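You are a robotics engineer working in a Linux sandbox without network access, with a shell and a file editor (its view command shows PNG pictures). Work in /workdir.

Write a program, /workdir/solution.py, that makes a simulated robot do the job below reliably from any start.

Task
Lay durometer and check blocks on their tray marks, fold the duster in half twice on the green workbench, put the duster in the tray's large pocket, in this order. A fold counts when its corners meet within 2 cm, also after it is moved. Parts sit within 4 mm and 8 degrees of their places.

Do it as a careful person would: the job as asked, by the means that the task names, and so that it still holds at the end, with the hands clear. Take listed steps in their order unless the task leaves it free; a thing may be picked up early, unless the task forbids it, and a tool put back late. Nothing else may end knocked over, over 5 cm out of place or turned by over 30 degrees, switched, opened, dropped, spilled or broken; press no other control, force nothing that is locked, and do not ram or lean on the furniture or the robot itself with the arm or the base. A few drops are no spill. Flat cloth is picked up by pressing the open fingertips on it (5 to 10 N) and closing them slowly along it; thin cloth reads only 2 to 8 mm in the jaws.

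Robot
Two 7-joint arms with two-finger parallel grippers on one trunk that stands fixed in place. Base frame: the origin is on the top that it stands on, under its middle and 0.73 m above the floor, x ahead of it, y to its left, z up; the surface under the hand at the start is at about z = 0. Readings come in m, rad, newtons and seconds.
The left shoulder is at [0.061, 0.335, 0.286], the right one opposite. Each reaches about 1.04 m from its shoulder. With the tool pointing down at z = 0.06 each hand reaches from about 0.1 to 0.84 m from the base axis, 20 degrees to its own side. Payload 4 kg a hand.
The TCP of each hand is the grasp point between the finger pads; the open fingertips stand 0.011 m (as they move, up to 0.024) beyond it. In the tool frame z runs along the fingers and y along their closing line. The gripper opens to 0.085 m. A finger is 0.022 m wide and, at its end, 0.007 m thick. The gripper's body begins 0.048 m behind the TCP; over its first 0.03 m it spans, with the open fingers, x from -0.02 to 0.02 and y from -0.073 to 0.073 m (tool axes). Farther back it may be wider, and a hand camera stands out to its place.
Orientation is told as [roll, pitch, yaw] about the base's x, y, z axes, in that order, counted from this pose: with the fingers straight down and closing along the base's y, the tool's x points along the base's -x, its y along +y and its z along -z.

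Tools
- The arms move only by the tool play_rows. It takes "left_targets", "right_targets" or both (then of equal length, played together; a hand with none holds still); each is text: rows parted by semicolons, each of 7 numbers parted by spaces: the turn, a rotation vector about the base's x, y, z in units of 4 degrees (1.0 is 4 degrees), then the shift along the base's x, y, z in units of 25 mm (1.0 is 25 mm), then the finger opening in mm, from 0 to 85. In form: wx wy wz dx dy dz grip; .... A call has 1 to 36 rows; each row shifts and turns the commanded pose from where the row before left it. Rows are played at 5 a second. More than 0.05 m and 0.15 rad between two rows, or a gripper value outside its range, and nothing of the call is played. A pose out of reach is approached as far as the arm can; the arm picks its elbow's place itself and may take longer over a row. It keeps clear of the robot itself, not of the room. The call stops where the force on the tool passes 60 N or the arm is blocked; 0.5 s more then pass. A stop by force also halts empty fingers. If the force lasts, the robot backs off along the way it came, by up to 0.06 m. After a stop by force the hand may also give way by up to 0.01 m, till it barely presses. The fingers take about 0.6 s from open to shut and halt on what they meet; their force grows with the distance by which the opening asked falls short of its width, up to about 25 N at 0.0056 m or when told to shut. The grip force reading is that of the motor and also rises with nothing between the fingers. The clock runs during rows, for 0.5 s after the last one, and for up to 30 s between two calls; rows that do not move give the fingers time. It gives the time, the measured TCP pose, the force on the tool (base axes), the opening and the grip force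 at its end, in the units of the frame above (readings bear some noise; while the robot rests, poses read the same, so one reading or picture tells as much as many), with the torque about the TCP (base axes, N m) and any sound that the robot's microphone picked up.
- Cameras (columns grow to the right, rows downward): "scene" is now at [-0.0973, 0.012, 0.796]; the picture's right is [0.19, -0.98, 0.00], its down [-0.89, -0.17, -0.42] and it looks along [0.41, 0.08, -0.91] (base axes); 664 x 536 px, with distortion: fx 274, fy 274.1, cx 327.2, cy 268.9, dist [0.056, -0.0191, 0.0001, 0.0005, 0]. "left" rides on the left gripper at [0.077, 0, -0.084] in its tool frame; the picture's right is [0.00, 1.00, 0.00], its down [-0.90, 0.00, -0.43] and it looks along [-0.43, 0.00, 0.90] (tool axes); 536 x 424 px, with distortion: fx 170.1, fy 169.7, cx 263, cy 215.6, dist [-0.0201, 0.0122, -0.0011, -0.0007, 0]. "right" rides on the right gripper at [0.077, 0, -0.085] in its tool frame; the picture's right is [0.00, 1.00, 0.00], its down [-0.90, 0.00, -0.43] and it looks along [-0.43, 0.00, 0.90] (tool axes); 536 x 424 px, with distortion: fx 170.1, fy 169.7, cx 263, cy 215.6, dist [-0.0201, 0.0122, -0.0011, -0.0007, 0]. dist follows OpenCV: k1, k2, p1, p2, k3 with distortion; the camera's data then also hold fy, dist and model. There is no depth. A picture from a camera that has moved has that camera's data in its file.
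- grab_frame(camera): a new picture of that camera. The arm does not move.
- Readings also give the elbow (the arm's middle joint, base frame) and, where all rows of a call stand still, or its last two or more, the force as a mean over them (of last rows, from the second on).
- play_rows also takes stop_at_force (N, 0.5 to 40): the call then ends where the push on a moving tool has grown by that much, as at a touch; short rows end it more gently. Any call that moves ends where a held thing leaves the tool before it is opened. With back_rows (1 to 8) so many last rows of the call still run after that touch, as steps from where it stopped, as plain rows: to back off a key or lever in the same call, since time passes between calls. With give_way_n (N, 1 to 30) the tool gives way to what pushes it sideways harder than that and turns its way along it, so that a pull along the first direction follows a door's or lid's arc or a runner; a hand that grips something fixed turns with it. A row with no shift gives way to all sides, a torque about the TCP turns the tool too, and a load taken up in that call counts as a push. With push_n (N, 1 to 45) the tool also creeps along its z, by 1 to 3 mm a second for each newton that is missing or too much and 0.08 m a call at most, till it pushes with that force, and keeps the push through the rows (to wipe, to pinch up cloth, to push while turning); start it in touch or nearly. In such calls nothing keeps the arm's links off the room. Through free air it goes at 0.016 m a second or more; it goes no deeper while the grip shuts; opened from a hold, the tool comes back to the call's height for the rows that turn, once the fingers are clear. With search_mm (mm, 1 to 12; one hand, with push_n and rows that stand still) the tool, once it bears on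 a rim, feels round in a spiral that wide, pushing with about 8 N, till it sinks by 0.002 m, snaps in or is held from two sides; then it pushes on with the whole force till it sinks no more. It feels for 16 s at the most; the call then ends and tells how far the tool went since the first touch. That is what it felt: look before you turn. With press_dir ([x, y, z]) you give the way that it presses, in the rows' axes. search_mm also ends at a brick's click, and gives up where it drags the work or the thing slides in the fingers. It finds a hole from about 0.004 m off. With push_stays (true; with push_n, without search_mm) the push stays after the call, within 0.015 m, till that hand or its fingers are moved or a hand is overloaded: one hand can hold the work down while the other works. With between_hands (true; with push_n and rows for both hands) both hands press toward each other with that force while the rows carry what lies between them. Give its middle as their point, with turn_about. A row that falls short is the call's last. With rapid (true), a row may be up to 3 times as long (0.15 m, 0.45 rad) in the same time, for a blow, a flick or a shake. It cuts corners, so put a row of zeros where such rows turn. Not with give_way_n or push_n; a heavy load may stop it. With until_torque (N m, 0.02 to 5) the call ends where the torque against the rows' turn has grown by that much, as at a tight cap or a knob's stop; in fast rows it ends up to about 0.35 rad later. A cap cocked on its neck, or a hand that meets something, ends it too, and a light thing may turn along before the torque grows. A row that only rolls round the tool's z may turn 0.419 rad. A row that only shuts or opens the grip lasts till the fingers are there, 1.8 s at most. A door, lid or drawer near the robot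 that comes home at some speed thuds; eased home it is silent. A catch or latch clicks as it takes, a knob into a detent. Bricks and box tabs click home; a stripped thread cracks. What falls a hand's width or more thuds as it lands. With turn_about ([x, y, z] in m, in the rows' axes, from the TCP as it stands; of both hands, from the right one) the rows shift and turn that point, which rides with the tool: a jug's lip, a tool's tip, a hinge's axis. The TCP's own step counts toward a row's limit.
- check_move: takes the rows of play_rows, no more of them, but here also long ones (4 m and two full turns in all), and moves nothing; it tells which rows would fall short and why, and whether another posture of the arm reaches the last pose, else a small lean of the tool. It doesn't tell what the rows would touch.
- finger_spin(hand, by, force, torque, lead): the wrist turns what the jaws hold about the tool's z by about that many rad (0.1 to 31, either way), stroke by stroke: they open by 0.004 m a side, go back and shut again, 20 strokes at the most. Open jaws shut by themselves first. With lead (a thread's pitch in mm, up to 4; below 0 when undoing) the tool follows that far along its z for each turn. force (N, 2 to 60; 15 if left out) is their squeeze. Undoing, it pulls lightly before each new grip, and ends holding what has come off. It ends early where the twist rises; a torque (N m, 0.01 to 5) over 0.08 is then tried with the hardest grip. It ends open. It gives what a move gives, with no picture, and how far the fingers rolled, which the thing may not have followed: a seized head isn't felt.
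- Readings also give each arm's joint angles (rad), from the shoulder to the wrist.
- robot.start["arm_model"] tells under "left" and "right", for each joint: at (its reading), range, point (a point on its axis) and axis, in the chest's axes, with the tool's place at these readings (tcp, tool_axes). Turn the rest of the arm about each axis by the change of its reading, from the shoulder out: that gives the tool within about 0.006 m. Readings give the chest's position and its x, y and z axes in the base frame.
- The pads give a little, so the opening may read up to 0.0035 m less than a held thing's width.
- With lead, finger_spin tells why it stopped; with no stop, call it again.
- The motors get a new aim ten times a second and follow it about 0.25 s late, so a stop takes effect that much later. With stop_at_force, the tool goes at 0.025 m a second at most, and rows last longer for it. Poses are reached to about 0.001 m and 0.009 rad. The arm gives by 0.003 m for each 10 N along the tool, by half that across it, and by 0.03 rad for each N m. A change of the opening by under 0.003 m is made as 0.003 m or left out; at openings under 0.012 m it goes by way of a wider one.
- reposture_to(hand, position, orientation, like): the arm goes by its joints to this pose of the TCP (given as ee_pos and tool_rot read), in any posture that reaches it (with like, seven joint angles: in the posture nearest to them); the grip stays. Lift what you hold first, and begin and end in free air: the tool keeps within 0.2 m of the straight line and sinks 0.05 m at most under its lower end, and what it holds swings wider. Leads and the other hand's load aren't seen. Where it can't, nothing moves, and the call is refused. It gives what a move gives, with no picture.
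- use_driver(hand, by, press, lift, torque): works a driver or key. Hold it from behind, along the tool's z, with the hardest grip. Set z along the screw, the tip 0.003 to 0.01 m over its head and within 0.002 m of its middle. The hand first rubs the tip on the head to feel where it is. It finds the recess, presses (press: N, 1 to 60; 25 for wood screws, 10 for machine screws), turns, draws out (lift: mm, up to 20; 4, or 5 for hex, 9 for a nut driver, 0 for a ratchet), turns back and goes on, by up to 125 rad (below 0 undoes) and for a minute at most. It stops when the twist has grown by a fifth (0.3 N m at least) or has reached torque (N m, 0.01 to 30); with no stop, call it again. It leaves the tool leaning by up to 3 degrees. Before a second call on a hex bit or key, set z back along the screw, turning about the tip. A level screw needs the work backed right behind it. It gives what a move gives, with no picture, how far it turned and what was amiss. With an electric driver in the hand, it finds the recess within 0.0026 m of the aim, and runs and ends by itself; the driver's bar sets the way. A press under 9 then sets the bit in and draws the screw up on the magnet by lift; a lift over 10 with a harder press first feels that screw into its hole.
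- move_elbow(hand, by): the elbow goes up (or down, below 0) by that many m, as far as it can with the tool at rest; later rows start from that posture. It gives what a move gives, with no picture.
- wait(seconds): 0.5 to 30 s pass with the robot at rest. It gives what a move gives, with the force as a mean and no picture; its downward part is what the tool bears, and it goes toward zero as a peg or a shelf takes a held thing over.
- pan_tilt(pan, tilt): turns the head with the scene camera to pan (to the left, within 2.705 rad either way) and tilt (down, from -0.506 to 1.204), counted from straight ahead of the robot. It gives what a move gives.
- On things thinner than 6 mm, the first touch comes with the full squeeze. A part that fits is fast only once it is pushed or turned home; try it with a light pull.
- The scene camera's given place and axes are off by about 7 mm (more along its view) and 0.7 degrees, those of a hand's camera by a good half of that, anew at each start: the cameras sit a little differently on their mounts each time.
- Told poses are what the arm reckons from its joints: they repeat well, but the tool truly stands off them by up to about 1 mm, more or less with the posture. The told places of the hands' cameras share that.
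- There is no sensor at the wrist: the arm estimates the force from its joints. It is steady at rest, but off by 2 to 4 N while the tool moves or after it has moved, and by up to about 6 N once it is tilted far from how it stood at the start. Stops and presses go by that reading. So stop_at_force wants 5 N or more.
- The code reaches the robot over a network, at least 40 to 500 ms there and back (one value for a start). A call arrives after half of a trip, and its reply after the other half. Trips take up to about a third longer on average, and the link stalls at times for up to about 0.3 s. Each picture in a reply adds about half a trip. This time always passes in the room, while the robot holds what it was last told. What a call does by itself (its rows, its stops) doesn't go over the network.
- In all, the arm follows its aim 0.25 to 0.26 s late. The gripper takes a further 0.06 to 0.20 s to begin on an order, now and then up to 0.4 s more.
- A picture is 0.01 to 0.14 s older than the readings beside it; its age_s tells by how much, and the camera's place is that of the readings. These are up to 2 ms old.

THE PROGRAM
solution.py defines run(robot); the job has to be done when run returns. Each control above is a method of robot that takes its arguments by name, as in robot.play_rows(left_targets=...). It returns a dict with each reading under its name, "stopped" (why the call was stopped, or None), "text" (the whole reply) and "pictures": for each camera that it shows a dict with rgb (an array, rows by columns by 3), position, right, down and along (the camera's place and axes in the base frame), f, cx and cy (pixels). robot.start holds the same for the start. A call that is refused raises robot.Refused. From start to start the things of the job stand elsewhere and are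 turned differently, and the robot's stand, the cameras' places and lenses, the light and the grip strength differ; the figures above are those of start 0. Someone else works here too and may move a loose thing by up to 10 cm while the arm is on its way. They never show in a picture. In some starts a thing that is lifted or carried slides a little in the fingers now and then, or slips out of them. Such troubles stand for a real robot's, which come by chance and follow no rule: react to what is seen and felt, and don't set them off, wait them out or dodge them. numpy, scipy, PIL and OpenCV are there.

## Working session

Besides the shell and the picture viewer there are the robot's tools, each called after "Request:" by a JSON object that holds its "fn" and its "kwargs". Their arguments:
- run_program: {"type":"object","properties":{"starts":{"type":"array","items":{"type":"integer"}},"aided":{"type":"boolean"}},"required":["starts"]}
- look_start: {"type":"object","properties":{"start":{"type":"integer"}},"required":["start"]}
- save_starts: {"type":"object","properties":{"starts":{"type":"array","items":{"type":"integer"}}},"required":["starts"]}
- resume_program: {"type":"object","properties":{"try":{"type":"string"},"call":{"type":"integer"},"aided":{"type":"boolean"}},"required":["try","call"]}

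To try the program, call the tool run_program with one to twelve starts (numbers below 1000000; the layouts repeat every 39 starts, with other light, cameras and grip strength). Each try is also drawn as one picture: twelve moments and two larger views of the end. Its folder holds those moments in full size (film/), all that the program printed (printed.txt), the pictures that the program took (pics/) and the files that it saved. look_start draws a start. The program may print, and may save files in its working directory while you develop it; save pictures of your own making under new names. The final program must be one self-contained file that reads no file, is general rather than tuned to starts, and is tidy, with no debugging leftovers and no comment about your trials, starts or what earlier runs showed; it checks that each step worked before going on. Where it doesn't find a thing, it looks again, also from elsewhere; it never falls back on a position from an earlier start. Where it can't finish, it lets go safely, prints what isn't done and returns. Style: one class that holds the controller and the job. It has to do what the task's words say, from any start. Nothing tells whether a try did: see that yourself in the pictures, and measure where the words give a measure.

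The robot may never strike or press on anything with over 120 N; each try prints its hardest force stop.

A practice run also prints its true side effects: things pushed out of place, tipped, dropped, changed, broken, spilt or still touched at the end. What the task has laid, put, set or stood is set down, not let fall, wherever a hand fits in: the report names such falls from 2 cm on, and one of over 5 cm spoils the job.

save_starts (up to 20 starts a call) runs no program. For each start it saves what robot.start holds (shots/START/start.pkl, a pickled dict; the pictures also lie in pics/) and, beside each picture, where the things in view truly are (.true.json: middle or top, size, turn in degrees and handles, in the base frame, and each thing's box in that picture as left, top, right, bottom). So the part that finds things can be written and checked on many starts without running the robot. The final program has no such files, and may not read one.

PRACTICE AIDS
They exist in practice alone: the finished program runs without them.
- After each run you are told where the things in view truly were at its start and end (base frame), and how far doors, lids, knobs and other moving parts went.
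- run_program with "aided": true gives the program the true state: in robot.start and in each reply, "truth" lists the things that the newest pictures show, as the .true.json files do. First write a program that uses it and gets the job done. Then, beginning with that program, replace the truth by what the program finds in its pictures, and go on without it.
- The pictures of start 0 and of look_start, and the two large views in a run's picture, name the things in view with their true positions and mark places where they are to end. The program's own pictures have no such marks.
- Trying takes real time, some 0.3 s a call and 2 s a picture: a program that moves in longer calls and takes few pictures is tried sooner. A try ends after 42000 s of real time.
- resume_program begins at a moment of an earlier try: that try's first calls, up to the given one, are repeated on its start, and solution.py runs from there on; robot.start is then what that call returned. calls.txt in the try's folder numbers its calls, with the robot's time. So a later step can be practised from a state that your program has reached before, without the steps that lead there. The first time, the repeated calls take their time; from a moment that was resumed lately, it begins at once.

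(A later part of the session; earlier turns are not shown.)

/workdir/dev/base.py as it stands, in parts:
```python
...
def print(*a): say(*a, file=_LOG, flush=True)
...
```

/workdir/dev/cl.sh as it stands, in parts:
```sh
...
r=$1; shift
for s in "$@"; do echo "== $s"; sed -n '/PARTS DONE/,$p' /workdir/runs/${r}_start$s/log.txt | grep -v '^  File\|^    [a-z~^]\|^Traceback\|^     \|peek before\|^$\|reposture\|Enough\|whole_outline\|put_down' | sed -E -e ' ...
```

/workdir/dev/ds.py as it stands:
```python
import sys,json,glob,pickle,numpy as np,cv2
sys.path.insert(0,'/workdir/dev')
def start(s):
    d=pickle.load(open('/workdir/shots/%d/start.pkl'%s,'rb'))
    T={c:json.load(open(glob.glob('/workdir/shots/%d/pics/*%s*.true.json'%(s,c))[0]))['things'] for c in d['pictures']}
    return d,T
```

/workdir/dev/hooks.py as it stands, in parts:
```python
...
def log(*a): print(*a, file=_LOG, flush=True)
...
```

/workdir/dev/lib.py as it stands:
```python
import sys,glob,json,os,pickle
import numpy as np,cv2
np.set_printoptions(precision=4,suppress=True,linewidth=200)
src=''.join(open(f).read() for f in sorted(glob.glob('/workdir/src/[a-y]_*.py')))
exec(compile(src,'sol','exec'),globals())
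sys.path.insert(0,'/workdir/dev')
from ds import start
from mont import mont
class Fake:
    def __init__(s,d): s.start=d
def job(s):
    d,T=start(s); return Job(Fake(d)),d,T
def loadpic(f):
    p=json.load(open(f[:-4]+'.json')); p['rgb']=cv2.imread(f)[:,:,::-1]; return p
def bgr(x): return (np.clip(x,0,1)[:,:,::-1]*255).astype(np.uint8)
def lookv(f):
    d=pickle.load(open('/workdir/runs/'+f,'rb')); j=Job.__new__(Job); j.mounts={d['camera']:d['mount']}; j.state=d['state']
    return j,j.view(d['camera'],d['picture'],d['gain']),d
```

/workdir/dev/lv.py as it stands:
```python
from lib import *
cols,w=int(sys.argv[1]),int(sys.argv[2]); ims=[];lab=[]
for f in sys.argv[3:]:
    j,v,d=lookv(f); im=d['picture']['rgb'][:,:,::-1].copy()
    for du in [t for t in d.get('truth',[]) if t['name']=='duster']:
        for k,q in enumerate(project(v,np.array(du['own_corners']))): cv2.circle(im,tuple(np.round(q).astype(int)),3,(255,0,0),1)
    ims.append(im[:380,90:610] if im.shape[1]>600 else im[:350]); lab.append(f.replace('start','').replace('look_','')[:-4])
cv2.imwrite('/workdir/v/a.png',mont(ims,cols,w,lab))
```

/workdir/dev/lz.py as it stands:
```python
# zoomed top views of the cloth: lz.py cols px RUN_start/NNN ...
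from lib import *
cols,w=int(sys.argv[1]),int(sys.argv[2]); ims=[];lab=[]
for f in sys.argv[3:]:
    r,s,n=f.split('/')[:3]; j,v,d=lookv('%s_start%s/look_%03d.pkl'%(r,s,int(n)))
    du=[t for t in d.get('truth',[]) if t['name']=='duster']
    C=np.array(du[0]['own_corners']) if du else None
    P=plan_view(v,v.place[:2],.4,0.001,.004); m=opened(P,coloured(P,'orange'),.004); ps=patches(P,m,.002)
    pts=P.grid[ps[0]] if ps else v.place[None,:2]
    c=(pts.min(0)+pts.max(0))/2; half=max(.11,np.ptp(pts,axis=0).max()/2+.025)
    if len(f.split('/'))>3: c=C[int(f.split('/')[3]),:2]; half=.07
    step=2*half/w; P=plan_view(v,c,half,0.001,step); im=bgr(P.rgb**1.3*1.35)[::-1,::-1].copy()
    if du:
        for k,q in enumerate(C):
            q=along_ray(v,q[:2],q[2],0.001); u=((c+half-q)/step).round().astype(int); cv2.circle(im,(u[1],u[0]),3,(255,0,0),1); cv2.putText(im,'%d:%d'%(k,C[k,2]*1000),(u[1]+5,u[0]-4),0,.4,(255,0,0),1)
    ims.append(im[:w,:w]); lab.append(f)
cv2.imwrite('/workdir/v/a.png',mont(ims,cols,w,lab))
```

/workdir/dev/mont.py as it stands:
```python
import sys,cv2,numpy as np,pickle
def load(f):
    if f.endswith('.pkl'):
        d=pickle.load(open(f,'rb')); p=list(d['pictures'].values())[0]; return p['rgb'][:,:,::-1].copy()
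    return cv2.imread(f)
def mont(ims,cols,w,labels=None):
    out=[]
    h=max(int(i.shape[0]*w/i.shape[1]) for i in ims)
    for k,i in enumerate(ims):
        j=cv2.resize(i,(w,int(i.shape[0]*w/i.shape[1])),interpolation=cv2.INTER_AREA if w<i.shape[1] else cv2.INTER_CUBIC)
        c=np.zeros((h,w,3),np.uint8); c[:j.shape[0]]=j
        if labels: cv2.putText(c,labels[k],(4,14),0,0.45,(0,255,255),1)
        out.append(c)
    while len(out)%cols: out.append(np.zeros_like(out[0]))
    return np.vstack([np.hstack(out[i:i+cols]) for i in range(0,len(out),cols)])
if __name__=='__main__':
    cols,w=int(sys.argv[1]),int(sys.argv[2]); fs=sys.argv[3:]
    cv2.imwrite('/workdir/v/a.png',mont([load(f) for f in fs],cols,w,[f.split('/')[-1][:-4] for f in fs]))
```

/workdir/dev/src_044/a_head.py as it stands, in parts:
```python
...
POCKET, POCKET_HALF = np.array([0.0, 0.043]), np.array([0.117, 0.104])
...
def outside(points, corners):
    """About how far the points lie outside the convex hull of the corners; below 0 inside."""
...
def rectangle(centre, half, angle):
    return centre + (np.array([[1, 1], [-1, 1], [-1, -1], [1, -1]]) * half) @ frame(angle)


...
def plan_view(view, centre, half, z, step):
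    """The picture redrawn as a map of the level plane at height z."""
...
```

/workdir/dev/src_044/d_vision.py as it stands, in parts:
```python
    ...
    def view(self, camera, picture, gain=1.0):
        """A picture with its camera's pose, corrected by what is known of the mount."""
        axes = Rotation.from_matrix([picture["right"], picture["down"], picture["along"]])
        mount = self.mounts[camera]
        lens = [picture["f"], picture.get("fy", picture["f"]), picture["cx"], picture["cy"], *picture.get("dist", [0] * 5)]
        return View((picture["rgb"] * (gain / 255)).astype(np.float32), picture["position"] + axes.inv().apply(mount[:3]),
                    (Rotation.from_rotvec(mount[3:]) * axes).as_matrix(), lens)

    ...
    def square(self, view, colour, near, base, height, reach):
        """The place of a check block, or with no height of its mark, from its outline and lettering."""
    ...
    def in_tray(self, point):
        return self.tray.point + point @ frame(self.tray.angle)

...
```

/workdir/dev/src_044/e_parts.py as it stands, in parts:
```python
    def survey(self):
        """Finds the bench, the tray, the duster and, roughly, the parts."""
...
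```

View /workdir/v/a.png

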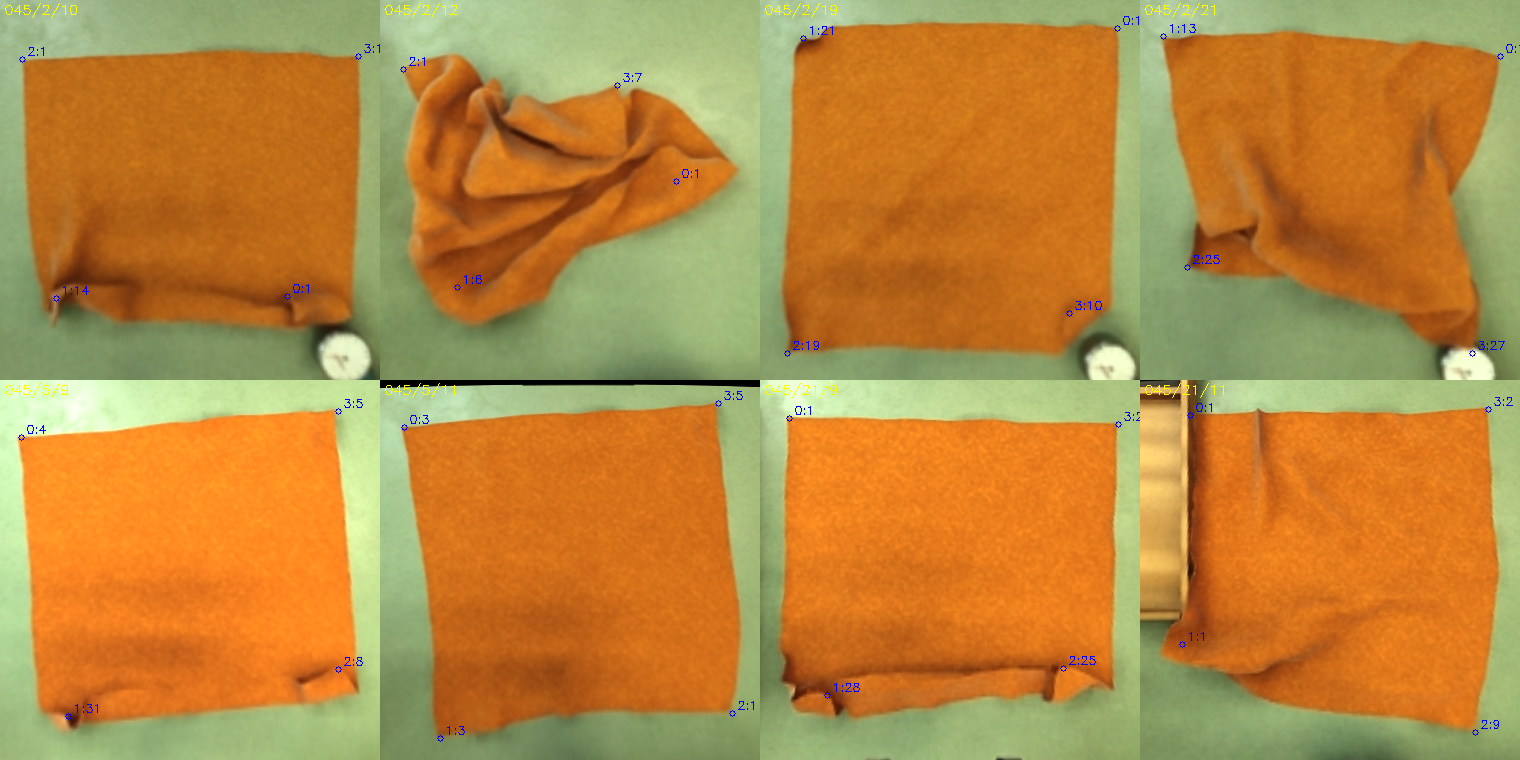

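```bash
cd /workdir; for s in 5 6 14 36 3; do echo == $s; sed -n '/spread_out/,$p' runs/045_start$s/log.txt | grep -v '^  File\|^    [a-z~^]\|^Traceback\|^     \|^$\|reposture\|Enough\|whole_outline\|put_down\|spread \|SHORT\|stow\|END' | sed -E -e 's/ -> None//; s/\[\{[^]]*Pi\([^]]*\]//; s/\[S\([^]]*\]//;  s/(examine|sheet|trail|drape) \[.*\] -> /\1 /; s/ open [0-9.]*//; s/lopsided \[([lr])[^>]*> /lop \1 /; s/^([0-9]+ lop r [^v]*view[0-9]+).*/\1/; s/^([0-9]+ (spread_out|fold_once|fold_again)) +->.*/\1/' | cut -c1-170 | head -${N:-32}; done | grep -v "^[0-9]* spread_out"
```

```text
== 5
157 lop l -0.0156 view12 (444 176 3) (117 138 3) (142 -170 1) (468 -154 5) top 0.012
157 lop r 0.0073 view13
162 gather  l(280 138 25) w2.1 F[-1, -1, 8] r(307 -151 26) w2.5 F[-2, 0, 4]
162 lop l -0.0061 view14 (414 175 3) (142 150 4) (169 -179 1) (441 -159 4) top 0.025
162 lop r 0.0055 view15
169 peek before over view16 (506 127 3) (496 124 1) (487 -209 1) (487 -205 7) top 0.034  gaps 10(-10 -3 -2) 32(0 4 6) max 10 l(359 115 38) w1.5 F[0, 1, 0] r(359 -174 38) 
176 sheet S((402 -45) (164 332) a-8 b(0 1 8 13) E0.49) view17 (508 108 4) (501 109 1) (448 -218 1) (444 -215 6) top 0.026 gaps 10(-7 1 -3) 32(-4 3 5) max 7
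176 fold_once
183 lop l -0.0036 view18 (508 108 4) (501 109 1) (448 -218 1) (444 -215 6) top 0.026
183 lop r -0.0001 view19
189 gather  l(346 -40 20) w59.3 F[0, 0, 7] r(459 -52 26) w2.9 F[0, 2, 6]
193 gather  l(346 -39 26) w2.5 F[0, 1, 5] r(459 -53 26) w2.9 F[0, 1, 6]
193 lop l -0.0044 view20 (505 74 6) (501 76 2) (440 -200 1) (439 -197 7) top 0.026
193 lop r 0.0116 view21
205 lop l -0.0139 view22 (516 81 6) (513 84 2) (428 -228 1) (429 -224 6) top 0.027
205 lop r 0.0237 view23
210 gather  l(345 -48 21) w58.0 F[0, 0, 8] r(457 -66 26) w2.9 F[-2, -2, 6]
214 gather  l(346 -48 28) w2.5 F[1, 0, 9] r(457 -66 26) w2.9 F[-1, -1, 6]
214 lop l 0.0019 view24 (517 49 5) (505 71 2) (435 -207 1) (443 -197 5) top 0.025
214 lop r -0.0038 view25
222 lop l 0.0041 view26 (520 68 5) (510 91 2) (430 -228 1) (436 -218 5) top 0.024
222 lop r -0.0075 view27
228 gather  l(345 -46 20) w59.7 F[0, -1, 7] r(457 -63 26) w4.0 F[0, 0, 5]
232 gather  l(345 -46 26) w3.6 F[-1, 0, 4] r(457 -63 26) w4.0 F[0, 0, 5]
232 lop l 0.0023 view28 (515 55 5) (502 76 2) (440 -205 1) (448 -194 5) top 0.026
232 lop r -0.0032 view29
238 peek before unhand view30 (505 -67 1) (474 -97 1) (459 -100 2) (469 -86 8) top 0.039  gaps 10(-31 -30 0) 20(-46 -33 1) 21(-15 -3 1) 30(-36 -19 7) 31(-5 11 7) 32(10 14
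244 sheet S((409 -6) (188 175) a-10 b(25 9 6 19) E0.28) view31 (504 -69 1) (472 -99 1) (457 -102 2) (467 -88 8) top 0.034 gaps 10(-32 -30 0) 20(-47 -33 1) 21(-15 -3 1) 30
244 fold_again
256 peek before unhand view32 (422 336 12) (398 306 9) (386 308 12) (394 330 16) top 0.049  gaps 10(-24 -30 -3) 20(-36 -28 0) 21(-12 2 3) 30(-28 -6 4) 31(-4 24 7) 32(8 22
done 259.1 1803.170149564743
== 6
235 lop l -0.0101 view18 (178 28 1) (506 9 1) (493 -321 1) (162 -289 2) top 0.01
235 lop r 0.0033 view19
241 gather  l(343 3 26) w2.5 F[1, -1, 4] r(326 -292 25) w2.1 F[-1, 0, 7]
241 lop l -0.0090 view20 (200 28 1) (478 15 1) (464 -319 1) (190 -297 2) top 0.031
241 lop r 0.0078 view21
248 peek before over view22 (495 34 1) (483 38 1) (503 -295 1) (487 -299 1) top 0.032  gaps 10(-12 4 0) 32(-16 -4 0) max 16 l(360 8 39) w2.5 F[0, 0, -1] r(360 -284 39) w2
255 sheet S((404 -131) (166 331) a0 b(5 10 1 1) E0.51) view23 (483 34 1) (465 40 1) (488 -293 4) (480 -295 1) top 0.011 gaps 10(-18 6 0) 32(-8 -2 -3) max 18
255 fold_once
262 lop l -0.0012 view24 (483 34 1) (465 40 1) (488 -293 4) (480 -295 1) top 0.011
262 lop r 0.0007 view25
267 gather  l(348 -132 20) w59.7 F[1, 0, 5] r(462 -132 26) w2.9 F[-3, 0, 4]
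271 gather  l(348 -132 26) w2.9 F[0, 0, 0] r(462 -132 26) w2.9 F[-2, -1, 3]
271 lop l 0.0048 view26 (480 12 2) (463 16 1) (490 -262 6) (476 -275 2) top 0.025
271 lop r -0.0033 view27
279 lop l 0.0028 view28 (480 35 1) (463 39 1) (491 -283 5) (479 -297 1) top 0.02
279 lop r -0.0004 view29
285 gather  l(348 -130 20) w59.7 F[1, 0, 6] r(462 -131 26) w11.6 F[-3, 0, 5]
289 gather  l(348 -131 26) w4.7 F[1, 0, 4] r(462 -131 26) w11.2 F[-3, 0, 6]
289 lop l -0.0012 view30 (478 12 2) (461 17 1) (490 -262 4) (479 -274 1) top 0.023
289 lop r -0.0034 view31
298 peek before unhand view32 (390 -135 1) (431 -133 9) (483 -155 1) (397 -197 8) top 0.033  gaps 10(41 2 8) 21(52 -22 -8) 30(7 -62 7) 31(-34 -64 -1) max 72 l(349 -21 32)
304 sheet S((386 -79) (195 183) a-2 b(2 25 20 18) E0.32) view33 (390 -135 1) (431 -133 9) (482 -156 1) (396 -197 7) top 0.04 gaps 10(41 2 8) 21(51 -23 -8) 30(6 -62 6) 31(
304 fold_again
314 peek before unhand view34 (339 76 0) (405 129 10) (443 151 24) (341 43 32) top 0.062  gaps 21(38 22 14) 30(2 -33 32) max 46 l(328 268 43) w2.1 F[0, -1, -1] r(329 -600
done 317.5 2036.6391971111298
== 14
232 lop l -0.0090 view19 (512 81 3) (189 123 1) (154 -187 19) (475 -242 9) top 0.019
232 lop r -0.0072 view20
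240 gather  l(346 90 25) w2.0 F[1, -1, 3] r(317 -202 25) w2.0 F[-1, 1, 6]
240 lop l -0.0064 view21 (482 92 4) (214 121 2) (181 -200 15) (449 -234 9) top 0.025
240 lop r 0.0007 view22
248 peek before over view23 (484 131 2) (479 125 1) (495 -202 1) (497 -196 9) top 0.043  gaps 10(-5 -6 -1) 32(2 6 8) max 10 l(360 104 50) w2.0 F[2, 0, -1] r(360 -188 49) 
256 sheet S((420 -36) (164 329) a-0 b(18 9 1 4) E0.49) view24 (483 131 2) (480 125 1) (495 -201 1) (498 -196 9) top 0.022 gaps 10(-3 -6 -1) 32(3 5 8) max 9
256 fold_once
263 lop l -0.0075 view25 (483 131 2) (480 125 1) (495 -201 1) (498 -196 9) top 0.022
263 lop r 0.0006 view26
270 gather  l(362 -40 20) w59.2 F[2, 1, 6] r(476 -36 26) w4.4 F[-1, 0, 2]
275 gather  l(362 -39 25) w3.6 F[3, 0, 3] r(477 -36 26) w2.8 F[-2, 2, 2]
275 lop l 0.0528 view27 (512 85 5) (490 106 1) (495 -178 1) (503 -163 9) top 0.024
275 lop r -0.0015 view28
285 lop l -0.0065 view29 (510 104 3) (487 125 1) (493 -202 1) (501 -188 9) top 0.019
285 lop r 0.0035 view30
292 gather  l(362 -34 20) w59.2 F[1, 0, 8] r(476 -38 26) w3.6 F[-1, 1, 2]
295 gather  l(362 -35 26) w2.8 F[1, -2, 4] r(476 -38 26) w3.6 F[-1, 1, 2]
295 lop l 0.0483 view31 (510 85 6) (489 106 1) (485 -181 1) (495 -165 9) top 0.023
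295 lop r -0.0035 view32
306 lop l -0.0087 view33 (514 102 4) (493 125 1) (486 -204 1) (495 -188 9) top 0.018
306 lop r -0.0010 view34
314 gather  l(362 -32 20) w59.2 F[2, 2, 8] r(477 -36 26) w10.4 F[-1, 0, 5]
318 gather  l(362 -32 26) w2.8 F[1, 1, 5] r(477 -36 26) w10.4 F[-1, 0, 5]
318 lop l 0.0536 view35 (512 91 1) (495 104 1) (483 -181 1) (491 -167 9) top 0.024
318 lop r -0.0025 view36
328 lop l -0.0057 view37 (514 109 1) (497 123 1) (481 -203 1) (488 -189 9) top 0.017
328 lop r -0.0025 view38
336 gather  l(362 -26 20) w59.6 F[1, 0, 6] r(477 -34 26) w4.8 F[-1, 0, 2]
340 gather  l(363 -26 26) w4.8 F[3, 1, 1] r(477 -34 26) w2.8 F[-1, 0, 2]
340 lop l 0.0436 view39 (514 87 5) (493 107 1) (477 -179 1) (486 -164 9) top 0.026
== 36
177 lop l 0.0050 view14 (184 -68 6) (515 -61 1) (512 -391 1) (196 -384 21) top 0.021
177 lop r -0.0220 view15
183 gather  l(349 -87 25) w1.9 F[1, 0, 4] r(358 -378 26) w1.9 F[-2, 0, 3]
183 lop l 0.0076 view16 (219 -55 2) (487 -56 1) (501 -386 1) (217 -382 21) top 0.027
183 lop r -0.0084 view17
190 peek before over view18 (490 -49 1) (505 -63 2) (505 -396 1) (506 -384 1) top 0.032  gaps 10(15 -14 1) 32(1 12 0) max 20 l(360 -85 38) w1.9 F[1, 0, 0] r(360 -375 38) 
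198 sheet S((413 -228) (163 330) a4 b(7 1 6 5) E0.49) view19 (481 -47 1) (487 -56 1) (508 -387 1) (507 -381 1) top 0.014 gaps 10(6 -9 0) 32(-1 6 0) max 10
198 fold_once
205 lop l 0.0139 view20 (481 -47 1) (487 -56 1) (508 -387 1) (507 -381 1) top 0.014
205 lop r -0.0004 view21
211 gather  l(354 -226 20) w59.5 F[-1, 0, 5] r(470 -224 27) w11.5 F[-1, 0, 6]
215 gather  l(355 -226 25) w2.9 F[0, -1, 3] r(470 -224 27) w11.2 F[-1, 0, 6]
215 lop l -0.1596 view22 (482 -68 1) (488 -77 2) (505 -360 3) (504 -356 1) top 0.026
215 lop r 0.0228 view23
225 lop l 0.0066 view24 (484 -47 1) (490 -57 2) (511 -377 3) (511 -374 1) top 0.016
225 lop r -0.0062 view25
231 gather  l(354 -231 20) w59.2 F[0, 1, 6] r(469 -225 26) w12.5 F[-2, -1, 6]
236 gather  l(355 -231 25) w10.9 F[0, 0, 4] r(469 -225 26) w12.5 F[-2, -1, 5]
236 lop l 0.0064 view26 (481 -64 1) (492 -82 2) (513 -351 4) (511 -351 1) top 0.022
236 lop r 0.0243 view27
245 lop l 0.0185 view28 (482 -43 1) (492 -62 1) (513 -374 4) (511 -375 1) top 0.014
245 lop r -0.0095 view29
250 gather  l(354 -228 20) w59.2 F[1, 0, 5] r(470 -228 27) w11.5 F[-2, 1, 5]
254 gather  l(354 -228 25) w3.2 F[0, 1, 2] r(470 -228 27) w11.5 F[-3, 1, 6]
254 lop l 0.1760 view30 (479 -64 1) (490 -82 2) (508 -351 5) (506 -354 1) top 0.023
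254 lop r 0.0265 view31
263 lop l 0.0140 view32 (485 -47 1) (495 -66 1) (514 -370 4) (511 -373 1) top 0.018
263 lop r -0.0166 view33
269 gather  l(353 -212 20) w59.5 F[0, 1, 6] r(470 -228 26) w3.2 F[-2, 1, 5]
273 gather  l(354 -213 25) w5.8 F[1, 0, 3] r(470 -228 26) w3.2 F[-2, 1, 5]
273 lop l -0.1482 view34 (481 -66 1) (491 -84 2) (520 -337 5) (512 -351 1) top 0.032
== 3
324 lop l -0.0009 view30 (541 -49 2) (493 -369 7) (173 -343 1) (217 -29 11) top 0.011
324 lop r 0.0152 view31
332 gather  l(373 -56 26) w2.0 F[1, -2, 4] r(338 -343 26) w3.2 F[2, 1, 6]
332 lop l -0.0123 view32 (501 -42 2) (466 -372 9) (195 -350 1) (245 -23 11) top 0.023
332 lop r 0.0043 view33
340 peek before over view34 (496 -21 3) (484 -351 7) (490 -357 3) (487 -24 2) top 0.043  gaps 21(6 -6 -4) 30(-9 -3 -1) max 9 l(360 -41 49) w2.0 F[1, -2, 1] r(360 -327 50)
done 340.1 2053.89888715744
```

```bash
cd /workdir/dev; python3 lz.py 4 380 045/5/17 045/5/31 045/6/23 045/6/33 045/14/24 045/36/19 045/5/34 045/6/36; cp ../v/a.png ../v/b.png; python3 lv.py 4 380 045_start6/look_030.pkl 045_start6/look_031.pkl 045_start6/look_032.pkl 045_start5/look_030.pkl 045_start14/look_027.pkl 045_start14/look_028.pkl 045_start36/look_022.pkl 045_start36/look_023.pkl
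```

```text
(no output)
```

View /workdir/v/b.png

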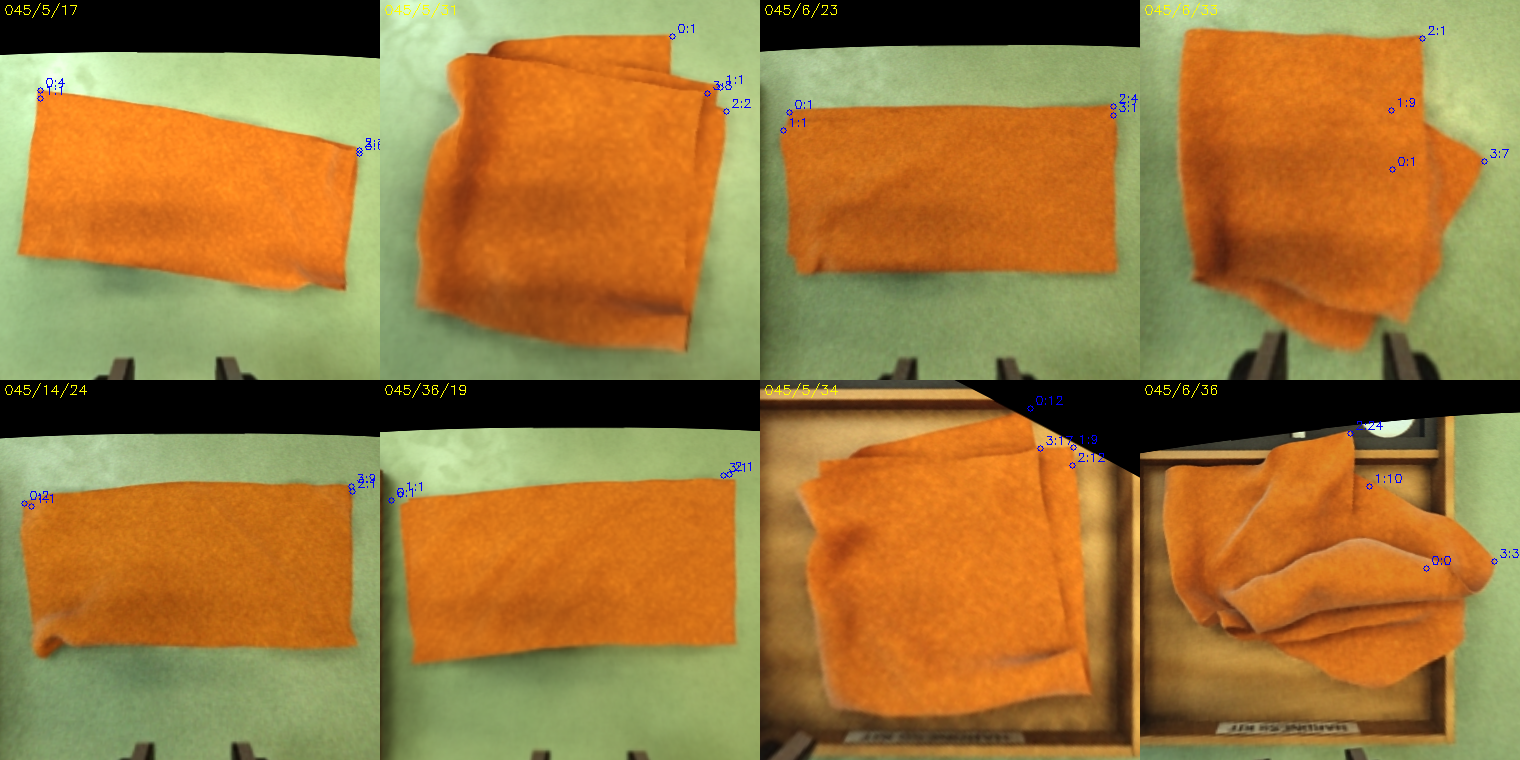

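View /workdir/v/a.png

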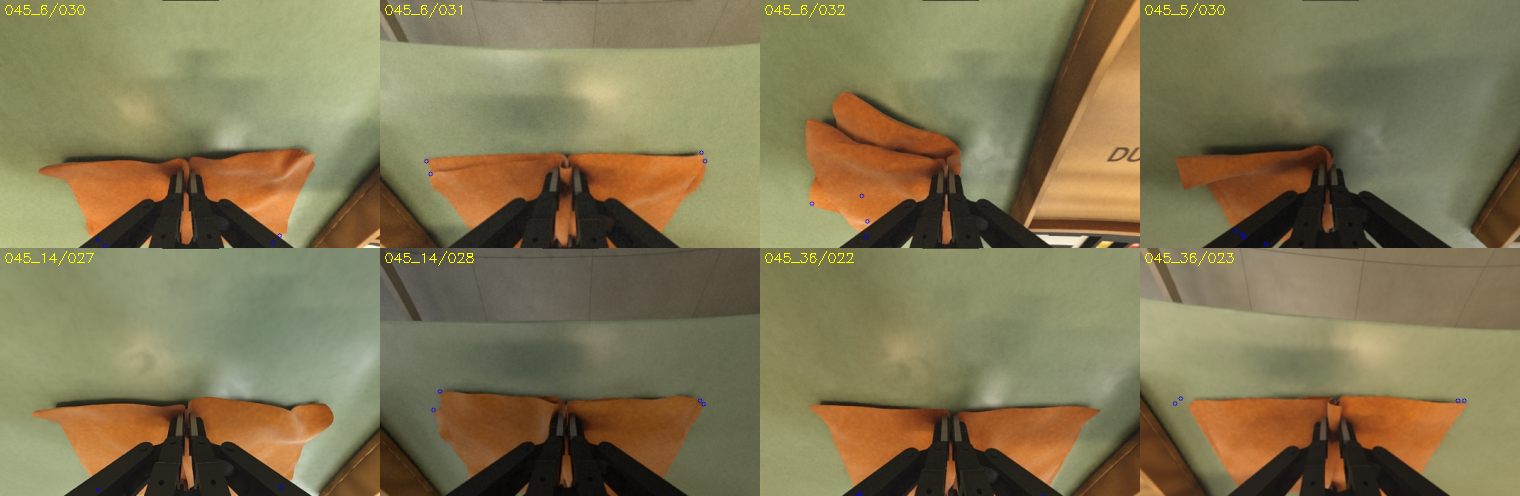

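```bash
cd /workdir
for s in 11 36; do echo == $s; grep -v "^  \|calibrate" runs/042_start$s/log.txt | cut -c1-190 | sed -n "$([ $s = 11 ] && echo '/part \[view[0-9]* yellow/,$p' || echo '/part \[view[0-9]* yellow/,$p')" | head -42; cat runs/042_start$s/printed.txt | head -8; done
```

```text
== 11
63 part [view15 yellow [0.439, -0.139] 0.0000] -> P(427.3 -134.2 a68.6 z0) err [-1.7  0.8] yaw -0.4 z 0.01 tilt 0
80 part [view21 yellow [0.427, -0.134] 0.0000] -> P(428.7 -134.6 a69.1 z0) err [-0.3  0.4] yaw 0.1 z 0.01 tilt 0
85 pick [yellow P(427.3 -134.2 a68.6 z0) 0] -> [H(l y 0.00 0.0) True] w 0.0288
90 mark [view22 yellow [0.468, 0.415]] -> P(466.8 415.3 a90.1 z11) held rel [-0.5 -0.3] z -0.0217 yaw 0.1 tilt 0
94 lower [H(l y 0.00 0.0) [0.467, 0.415] 0.0110 1.5718] -> 0.0109 
97 part [view23 yellow [0.467, 0.415] 0.0110] -> P(467.9 415.2 a90.1 z11) err [-0.1  0.2] yaw 0.1 z 0.021 tilt 0
97 seated [yellow] -> True 
97 lay [yellow] -> None 
99 part [view25 red [0.338, -0.355] 0.0000] -> P(325.2 -347.8 a-13.4 z0) err [-0.8  0.2] yaw -0.4 z 0.01 tilt 0
100 part [view26 red [0.325, -0.348] 0.0000] -> P(325.1 -348.0 a-13.0 z0) err [-0.9 -0. ] yaw -0.0 z 0.01 tilt 0
106 pick [red P(325.2 -347.8 a-13.4 z0) 0] -> [H(r r 0.00 1.6) False] w 0.0288
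111 lower [H(r r 0.00 1.6) [0.4, -0.12] 0.0000 4.9568] -> 0.0002 touch
117 part [view27 red [0.4, -0.12] 0.0000] -> P(399.9 -119.0 a13.9 z0) err [-0.1  0. ] yaw -0.1 z 0.01 tilt 0
122 pick [red P(400.0 -120.0 a374.0 z0) 0] -> [H(l r 0.00 0.0) True] w 0.0288
127 mark [view28 red [0.467, 0.454]] -> P(467.6 453.6 a90.0 z11) held rel [-0.3  0. ] z -0.0260 yaw -0.0 tilt 1
131 lower [H(l r 0.00 0.0) [0.468, 0.454] 0.0110 1.5701] -> 0.0143 touch
134 part [view29 red [0.468, 0.454] 0.0110] -> P(467.4 453.3 a90.0 z11) err [-0.6  0.3] yaw -0.0 z 0.021 tilt 0
134 seated [red] -> True 
134 lay [red] -> None 
138 part [view31 blue [0.253, -0.256] 0.0000] -> P(245.7 -256.4 a39.4 z0) err [-1.3 -0.4] yaw 0.4 z 0.01 tilt 0
141 part [view32 blue [0.246, -0.256] 0.0000] -> P(245.9 -256.4 a39.5 z0) err [-1.1 -0.4] yaw 0.5 z 0.01 tilt 0
147 pick [blue P(245.7 -256.4 a39.4 z0) 0] -> [H(r b -0.20 -3.1) False] w 0.0288
153 lower [H(r b -0.20 -3.1) [0.34, -0.12] 0.0000 3.8482] -> 0.0003 touch
158 part [view33 blue [0.34, -0.12] 0.0000] -> P(341.5 -119.3 a40.7 z0) err [0.5 0.7] yaw 0.7 z 0.01 tilt 0
163 pick [blue P(340.0 -120.0 a40.5 z0) 0] -> [H(l b 0.00 0.0) True] w 0.0288
168 mark [view34 blue [0.468, 0.492]] -> P(466.4 490.8 a90.2 z11) held rel [-0.5 -0.1] z -0.0228 yaw 0.1 tilt 0
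170 lower [H(l b 0.00 0.0) [0.466, 0.491] 0.0110 1.5739] SETBACK it is not in the fingers
173 part [view36 blue [0.509, 0.518] 0.0080] -> None 
reposture right [-0.387, -0.122, 0.178, 2.203, 0.021, 1.059, -0.323] [0.028, -0.152, 0.538, 2.211, 0.084, 1.065, -0.412] 1.9000000000000057
180 part [view38 blue [0.482, 0.576] 0.0000] -> None 
182 part [view40 blue [0.508, 0.517] 0.0080] -> None 
191 part [view43 blue [0.509, 0.518] 0.0080] -> None 
199 part [view45 blue [0.481, 0.543] 0.0000] -> None 
212 part [view50 blue [0.472, 0.591] 0.0000] -> None 
214 part [view53 blue [0.509, 0.518] 0.0080] -> None 
reposture right [0.131, -0.126, 0.585, 2.19, 0.082, 1.058, -1.096] [0.042, -0.115, 0.508, 2.189, 0.066, 1.056, -1.075] 1.0999999999999943
220 part [view56 blue [0.509, 0.518] 0.0080] -> None 
229 part [view59 blue [0.509, 0.518] 0.0080] -> None 
237 part [view61 blue [0.481, 0.544] 0.0000] -> None 
248 part [view66 blue [0.471, 0.591] 0.0000] -> None 
250 part [view69 blue [0.509, 0.518] 0.0080] -> None 
reposture right [-0.093, -0.106, 0.389, 2.189, 0.045, 1.052, -1.054] [0.005, -0.112, 0.48, 2.19, 0.058, 1.052, -1.068] 0.9000000000000057
blue: it is not in the fingers
blue: it was not found
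blue: it was not found
blue: it was not found
blue: it was not found
blue: it was not found
blue: it was not found
blue: it was not found
== 36
94 part [view20 yellow [0.176, -0.476] 0.0000] -> P(192.4 -480.8 a-151.5 z0) err [ 7.4 -4.8] yaw -0.5 z 0.01 tilt 0
100 part [view21 yellow [0.192, -0.481] 0.0000] -> P(177.3 -475.4 a-152.5 z0) err [-7.7  0.6] yaw -1.5 z 0.01 tilt 0
101 part [view22 yellow [0.177, -0.475] 0.0000] -> P(178.0 -475.4 a-152.1 z0) err [-7.   0.6] yaw -1.1 z 0.01 tilt 0
108 pick [yellow P(192.4 -480.8 a-151.5 z0) 0] -> [H(r y -0.26 1.6) False] w 0.0288
115 part [view24 yellow [0.505, -0.249] 0.0000] -> None 
reposture right [0.696, -0.323, 1.0, 2.225, 0.3, 1.114, -0.73] [0.059, -0.162, 0.552, 2.215, 0.099, 1.065, -0.436] 2.5
124 part [view26 yellow [0.502, -0.26] 0.0000] -> None 
128 part [view27 yellow [-0.128, -0.498] 0.0000] -> None 
133 part [view29 yellow [0.505, -0.249] 0.0000] -> None 
reposture right [0.152, 0.026, -0.668, 2.072, 0.021, 1.049, 0.731] [0.152, 0.024, -0.668, 2.073, 0.017, 1.049, 0.731] 1.1999999999999886
144 part [view33 yellow [0.253, -0.034] 0.0000] -> None 
154 part [view36 yellow [0.267, 0.085] 0.0080] -> None 
162 part [view39 yellow [0.474, -0.035] 0.0000] -> None 
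163 part [view40 yellow [0.424, -0.034] 0.0000] -> None 
168 part [view43 yellow [0.506, -0.249] 0.0000] -> None 
reposture right [-0.045, -0.11, 0.433, 2.187, 0.052, 1.056, -1.058] [-0.049, -0.112, 0.435, 2.189, 0.051, 1.056, -1.052] 1.0
176 part [view45 yellow [0.504, -0.255] 0.0000] -> None 
180 part [view46 yellow [0.231, -0.034] 0.0000] -> None 
188 part [view48 yellow [0.505, -0.249] 0.0000] -> None 
reposture right [0.112, 0.031, -0.714, 2.073, 0.028, 1.047, 0.728] [0.11, 0.031, -0.714, 2.073, 0.026, 1.047, 0.728] 1.0
201 part [view52 yellow [0.24, -0.034] 0.0000] -> None 
211 part [view55 yellow [0.268, 0.084] 0.0080] -> None 
218 part [view58 yellow [0.441, -0.036] 0.0000] -> None 
223 part [view61 yellow [0.505, -0.249] 0.0000] -> None 
reposture right [-0.115, -0.086, 0.356, 2.169, 0.038, 1.051, -1.367] [-0.115, -0.086, 0.356, 2.169, 0.04, 1.052, -1.368] 1.0999999999999943
230 part [view63 yellow [0.507, -0.251] 0.0000] -> None 
234 part [view64 yellow [0.346, -0.034] 0.0000] -> None 
242 part [view66 yellow [0.506, -0.249] 0.0000] -> None 
reposture right [0.052, 0.038, -0.777, 2.068, 0.035, 1.051, 0.71] [0.052, 0.04, -0.777, 2.068, 0.033, 1.051, 0.71] 0.8000000000000114
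252 part [view70 yellow [0.247, -0.034] 0.0000] -> None 
263 part [view73 yellow [0.269, 0.085] 0.0080] -> None 
272 part [view76 yellow [0.468, -0.035] 0.0000] -> None 
274 part [view77 yellow [0.422, -0.035] 0.0000] -> None 
278 part [view80 yellow [0.505, -0.249] 0.0000] -> None 
reposture right [-0.185, -0.105, 0.309, 2.189, 0.035, 1.052, -1.033] [-0.002, -0.119, 0.469, 2.194, 0.059, 1.052, -1.07] 1.3000000000000114
287 part [view82 yellow [0.504, -0.254] 0.0000] -> None 
295 part [view85 yellow [0.5, -0.262] 0.0000] -> None 
298 part [view86 yellow [0.364, 0.071] 0.0080] -> None 
reposture right [-0.211, 0.021, -1.073, 2.086, 0.016, 1.045, 0.066] [-0.213, 0.019, -1.072, 2.087, 0.016, 1.045, 0.07] 1.5
311 part [view89 yellow [0.281, -0.037] 0.0000] -> None 
320 part [view92 yellow [0.376, -0.033] 0.0000] -> None 
323 part [view93 yellow [0.265, 0.091] 0.0080] -> None 
durometer: it is not in the fingers
yellow: it is not in the fingers
yellow: it was not found
yellow: it was not found
yellow: it was not found
yellow: it was not found
yellow: it was not found
yellow: it was not found
```

```bash
cd /workdir; python3 - <<'EOF'
import pickle
for s,ns in ((11,(35,36,40)),(36,(23,24,26,29))):
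    for n in ns:
        d=pickle.load(open('runs/042_start%d/look_%03d.pkl'%(s,n),'rb'))
        print(s,n,d['camera'],[(t['centre'],t['yaw'],t['tilt']) for t in d['truth'] if t['name']=='check block'])
EOF
cd dev; python3 lv.py 3 500 042_start11/look_035.pkl 042_start11/look_036.pkl 042_start11/look_040.pkl 042_start36/look_023.pkl 042_start36/look_024.pkl 042_start36/look_026.pkl
```

```text
11 35 scene [([0.468, 0.415, 0.021], 90.0, 0), ([0.468, 0.453, 0.021], 90.0, 0), ([0.466, 0.495, 0.026], -13.0, 90)]
11 36 left [([0.468, 0.415, 0.021], 90.0, 0), ([0.468, 0.453, 0.021], 90.0, 0), ([0.466, 0.495, 0.026], -13.0, 90)]
11 40 left [([0.468, 0.415, 0.021], 90.0, 0), ([0.468, 0.453, 0.021], 90.0, 0), ([0.466, 0.495, 0.026], -13.0, 90)]
36 23 scene [([0.508, -0.26, 0.015], 46.0, 90), ([0.47, -0.423, 0.01], -166.0, 0), ([0.394, -0.47, 0.01], -53.0, 0)]
36 24 right [([0.508, -0.26, 0.015], 46.0, 90), ([0.47, -0.423, 0.01], -166.0, 0), ([0.394, -0.47, 0.01], -53.0, 0)]
36 26 right [([0.508, -0.26, 0.015], 46.0, 90), ([0.47, -0.423, 0.01], -166.0, 0), ([0.394, -0.47, 0.01], -53.0, 0)]
36 29 right [([0.508, -0.26, 0.015], 46.0, 90), ([0.47, -0.423, 0.01], -166.0, 0), ([0.394, -0.47, 0.01], -53.0, 0)]
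```

View /workdir/v/a.png

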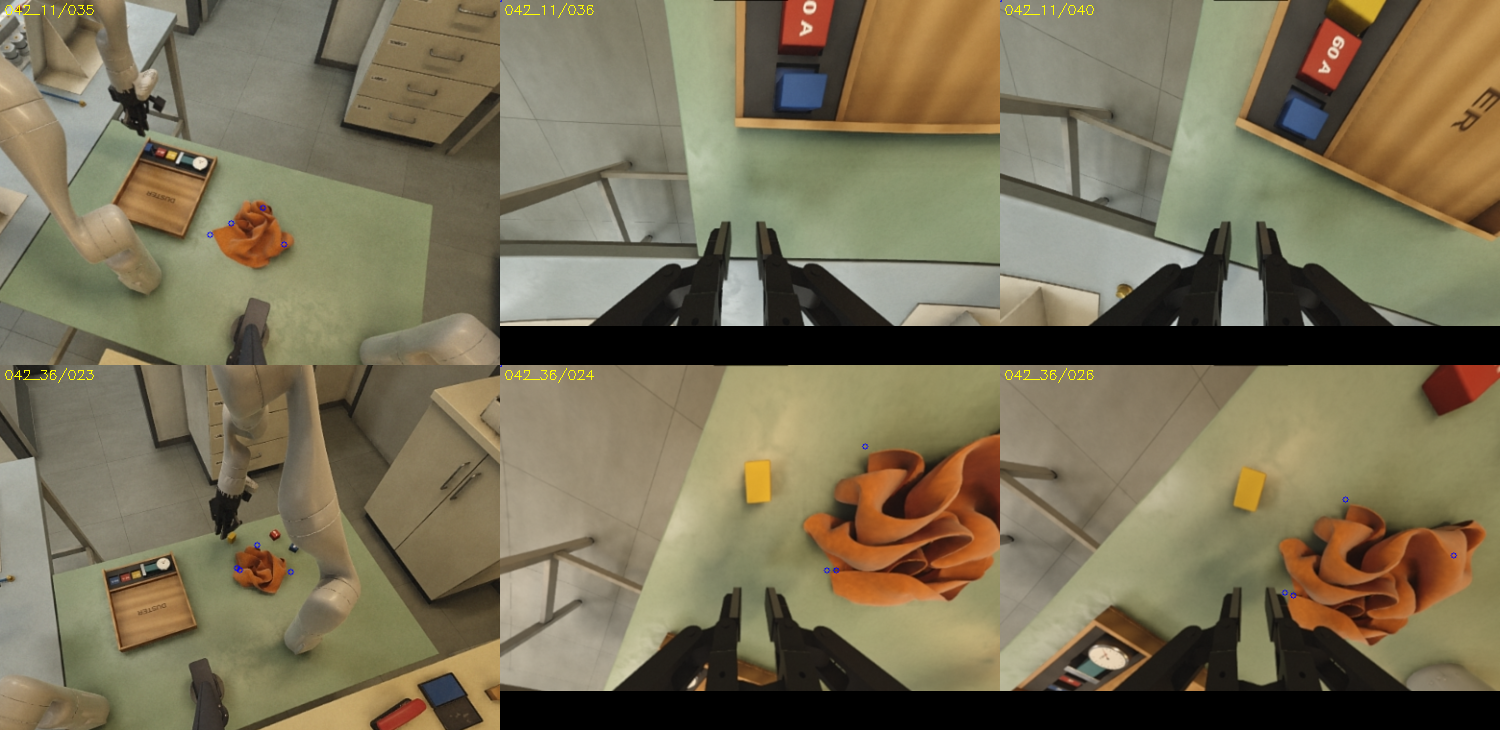

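```bash
cd /workdir/dev; cat > t_pocket.py <<'EOF'
from lib import *
ims=[]
for f,c in (('045_start5/look_034.pkl',(.317,.395)),('045_start6/look_036.pkl',(.317,.195)),('045_start21/look_011.pkl',(.3,.2)),('042_start11/look_035.pkl',(.317,.3))):
    j,v,d=lookv(f); P=plan_view(v,c,.2,.012,.001)
    r,g,b=np.moveaxis(cv2.blur(P.rgb,(5,5)),-1,0)
    gr=g/(r+1e-3); br=b/(r+1e-3)
    f2=lambda x,lo,hi: cv2.applyColorMap((np.clip((x-lo)/(hi-lo),0,1)*255).astype(np.uint8),cv2.COLORMAP_JET)[::-1,::-1].copy()
    ims+= [bgr(P.rgb)[::-1,::-1].copy(), f2(gr,.4,.8), f2(br,0,.4)]
cv2.imwrite('/workdir/v/a.png',mont(ims,6,250,['rgb','g/r .4-.8','b/r 0-.4']*4))
EOF
python3 t_pocket.py
```

```text
(no output)
```

View /workdir/v/a.png

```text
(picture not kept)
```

```bash
cd /workdir/dev; cat > t_br.py <<'EOF'
from lib import *
R=[]
for s in range(39):
    j,d,T=job(s); j.survey()
    for cam in ('left','scene'):
        v=j.view(cam,d['pictures'][cam],j.gains[cam]); P=plan_view(v,(.3,0),(.3,.6),.01,.003)
        r,g,b=np.moveaxis(P.rgb,-1,0); br=b/(r+1e-3)
        c=P.seen&(outside(P.grid,j.heap)<-.02)&(g<.78*r)&(r>.3)
        w=P.seen&(outside(P.grid,rectangle(j.in_tray(POCKET),POCKET_HALF-.025,j.tray.angle))<0)&(r>.25)&(g<.9*r)
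        if c.sum()>100 and w.sum()>100: R.append((cam=='left',np.median(br[c]),np.percentile(br[w],10),np.median(br[w])))
R=np.array(R)
for k in (1,0):
    X=R[R[:,0]==k][:,1:]; print(k,len(X),'cloth',np.percentile(X[:,0],[0,10,50,90,100]),'wood10',np.percentile(X[:,1],[0,10,50,90,100]),'wood50',np.percentile(X[:,2],[0,50,100]),'diff',np.percentile(X[:,1]-X[:,0],[0,50,100]))
EOF
python3 t_br.py; cat > t_size.py <<'EOF'
from lib import *
import re
out={}
_ls=least_squares
def ls(*a,**k):
    global LAST; LAST=_ls(*a,**k); return LAST
least_squares=ls
for s in (2,3,5,6,8,10,11,12,13,14,21):
    for l in open('/workdir/runs/042_start%d/log.txt'%s):
        m=re.match(r'\d+ (part|mark) \[view(\d+) (yellow|red|blue) \[(.*?), (.*?)\] ?([\d.]*)\] -> P',l)
        if not m: continue
        j,v,d=lookv('042_start%d/look_%03d.pkl'%(s,int(m[2]))); near=np.array([float(m[4]),float(m[5])])
        base=float(m[6] or .011); kind=m[1]+('_seated' if m[1]=='part' and base>.01 else '')
        p=j.square(v,m[3],near,base,.02 if m[1]=='part' else 0,.12); out.setdefault((kind,m[3]),[]).append((LAST.x[3],np.median(np.abs(LAST.fun)),v.place[2]))
for k,v in sorted(out.items()): v=np.array(v)*1000; print(k,len(v),'excess',np.percentile(v[:,0],[0,50,100]).round(2),'misfit',np.percentile(v[:,1],[50,100]).round(2),'camz',v[:,2].mean().round())
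EOF
python3 t_size.py
```

```text
Traceback (most recent call last):
  File "/workdir/dev/t_br.py", line 4, in <module>
    j,d,T=job(s); j.survey()
                  ~~~~~~~~^^
  File "sol", line 716, in survey
  File "sol", line 732, in find_marks
  File "sol", line 732, in <genexpr>
  File "sol", line 724, in views
  File "sol", line 457, in look
AttributeError: 'Fake' object has no attribute 'grab_frame'
Traceback (most recent call last):
  File "/workdir/dev/t_size.py", line 14, in <module>
    p=j.square(v,m[3],near,base,.02 if m[1]=='part' else 0,.12); out.setdefault((kind,m[3]),[]).append((LAST.x[3],np.median(np.abs(LAST.fun)),v.place[2]))
                                                                                                        ^^^^
NameError: name 'LAST' is not defined
```

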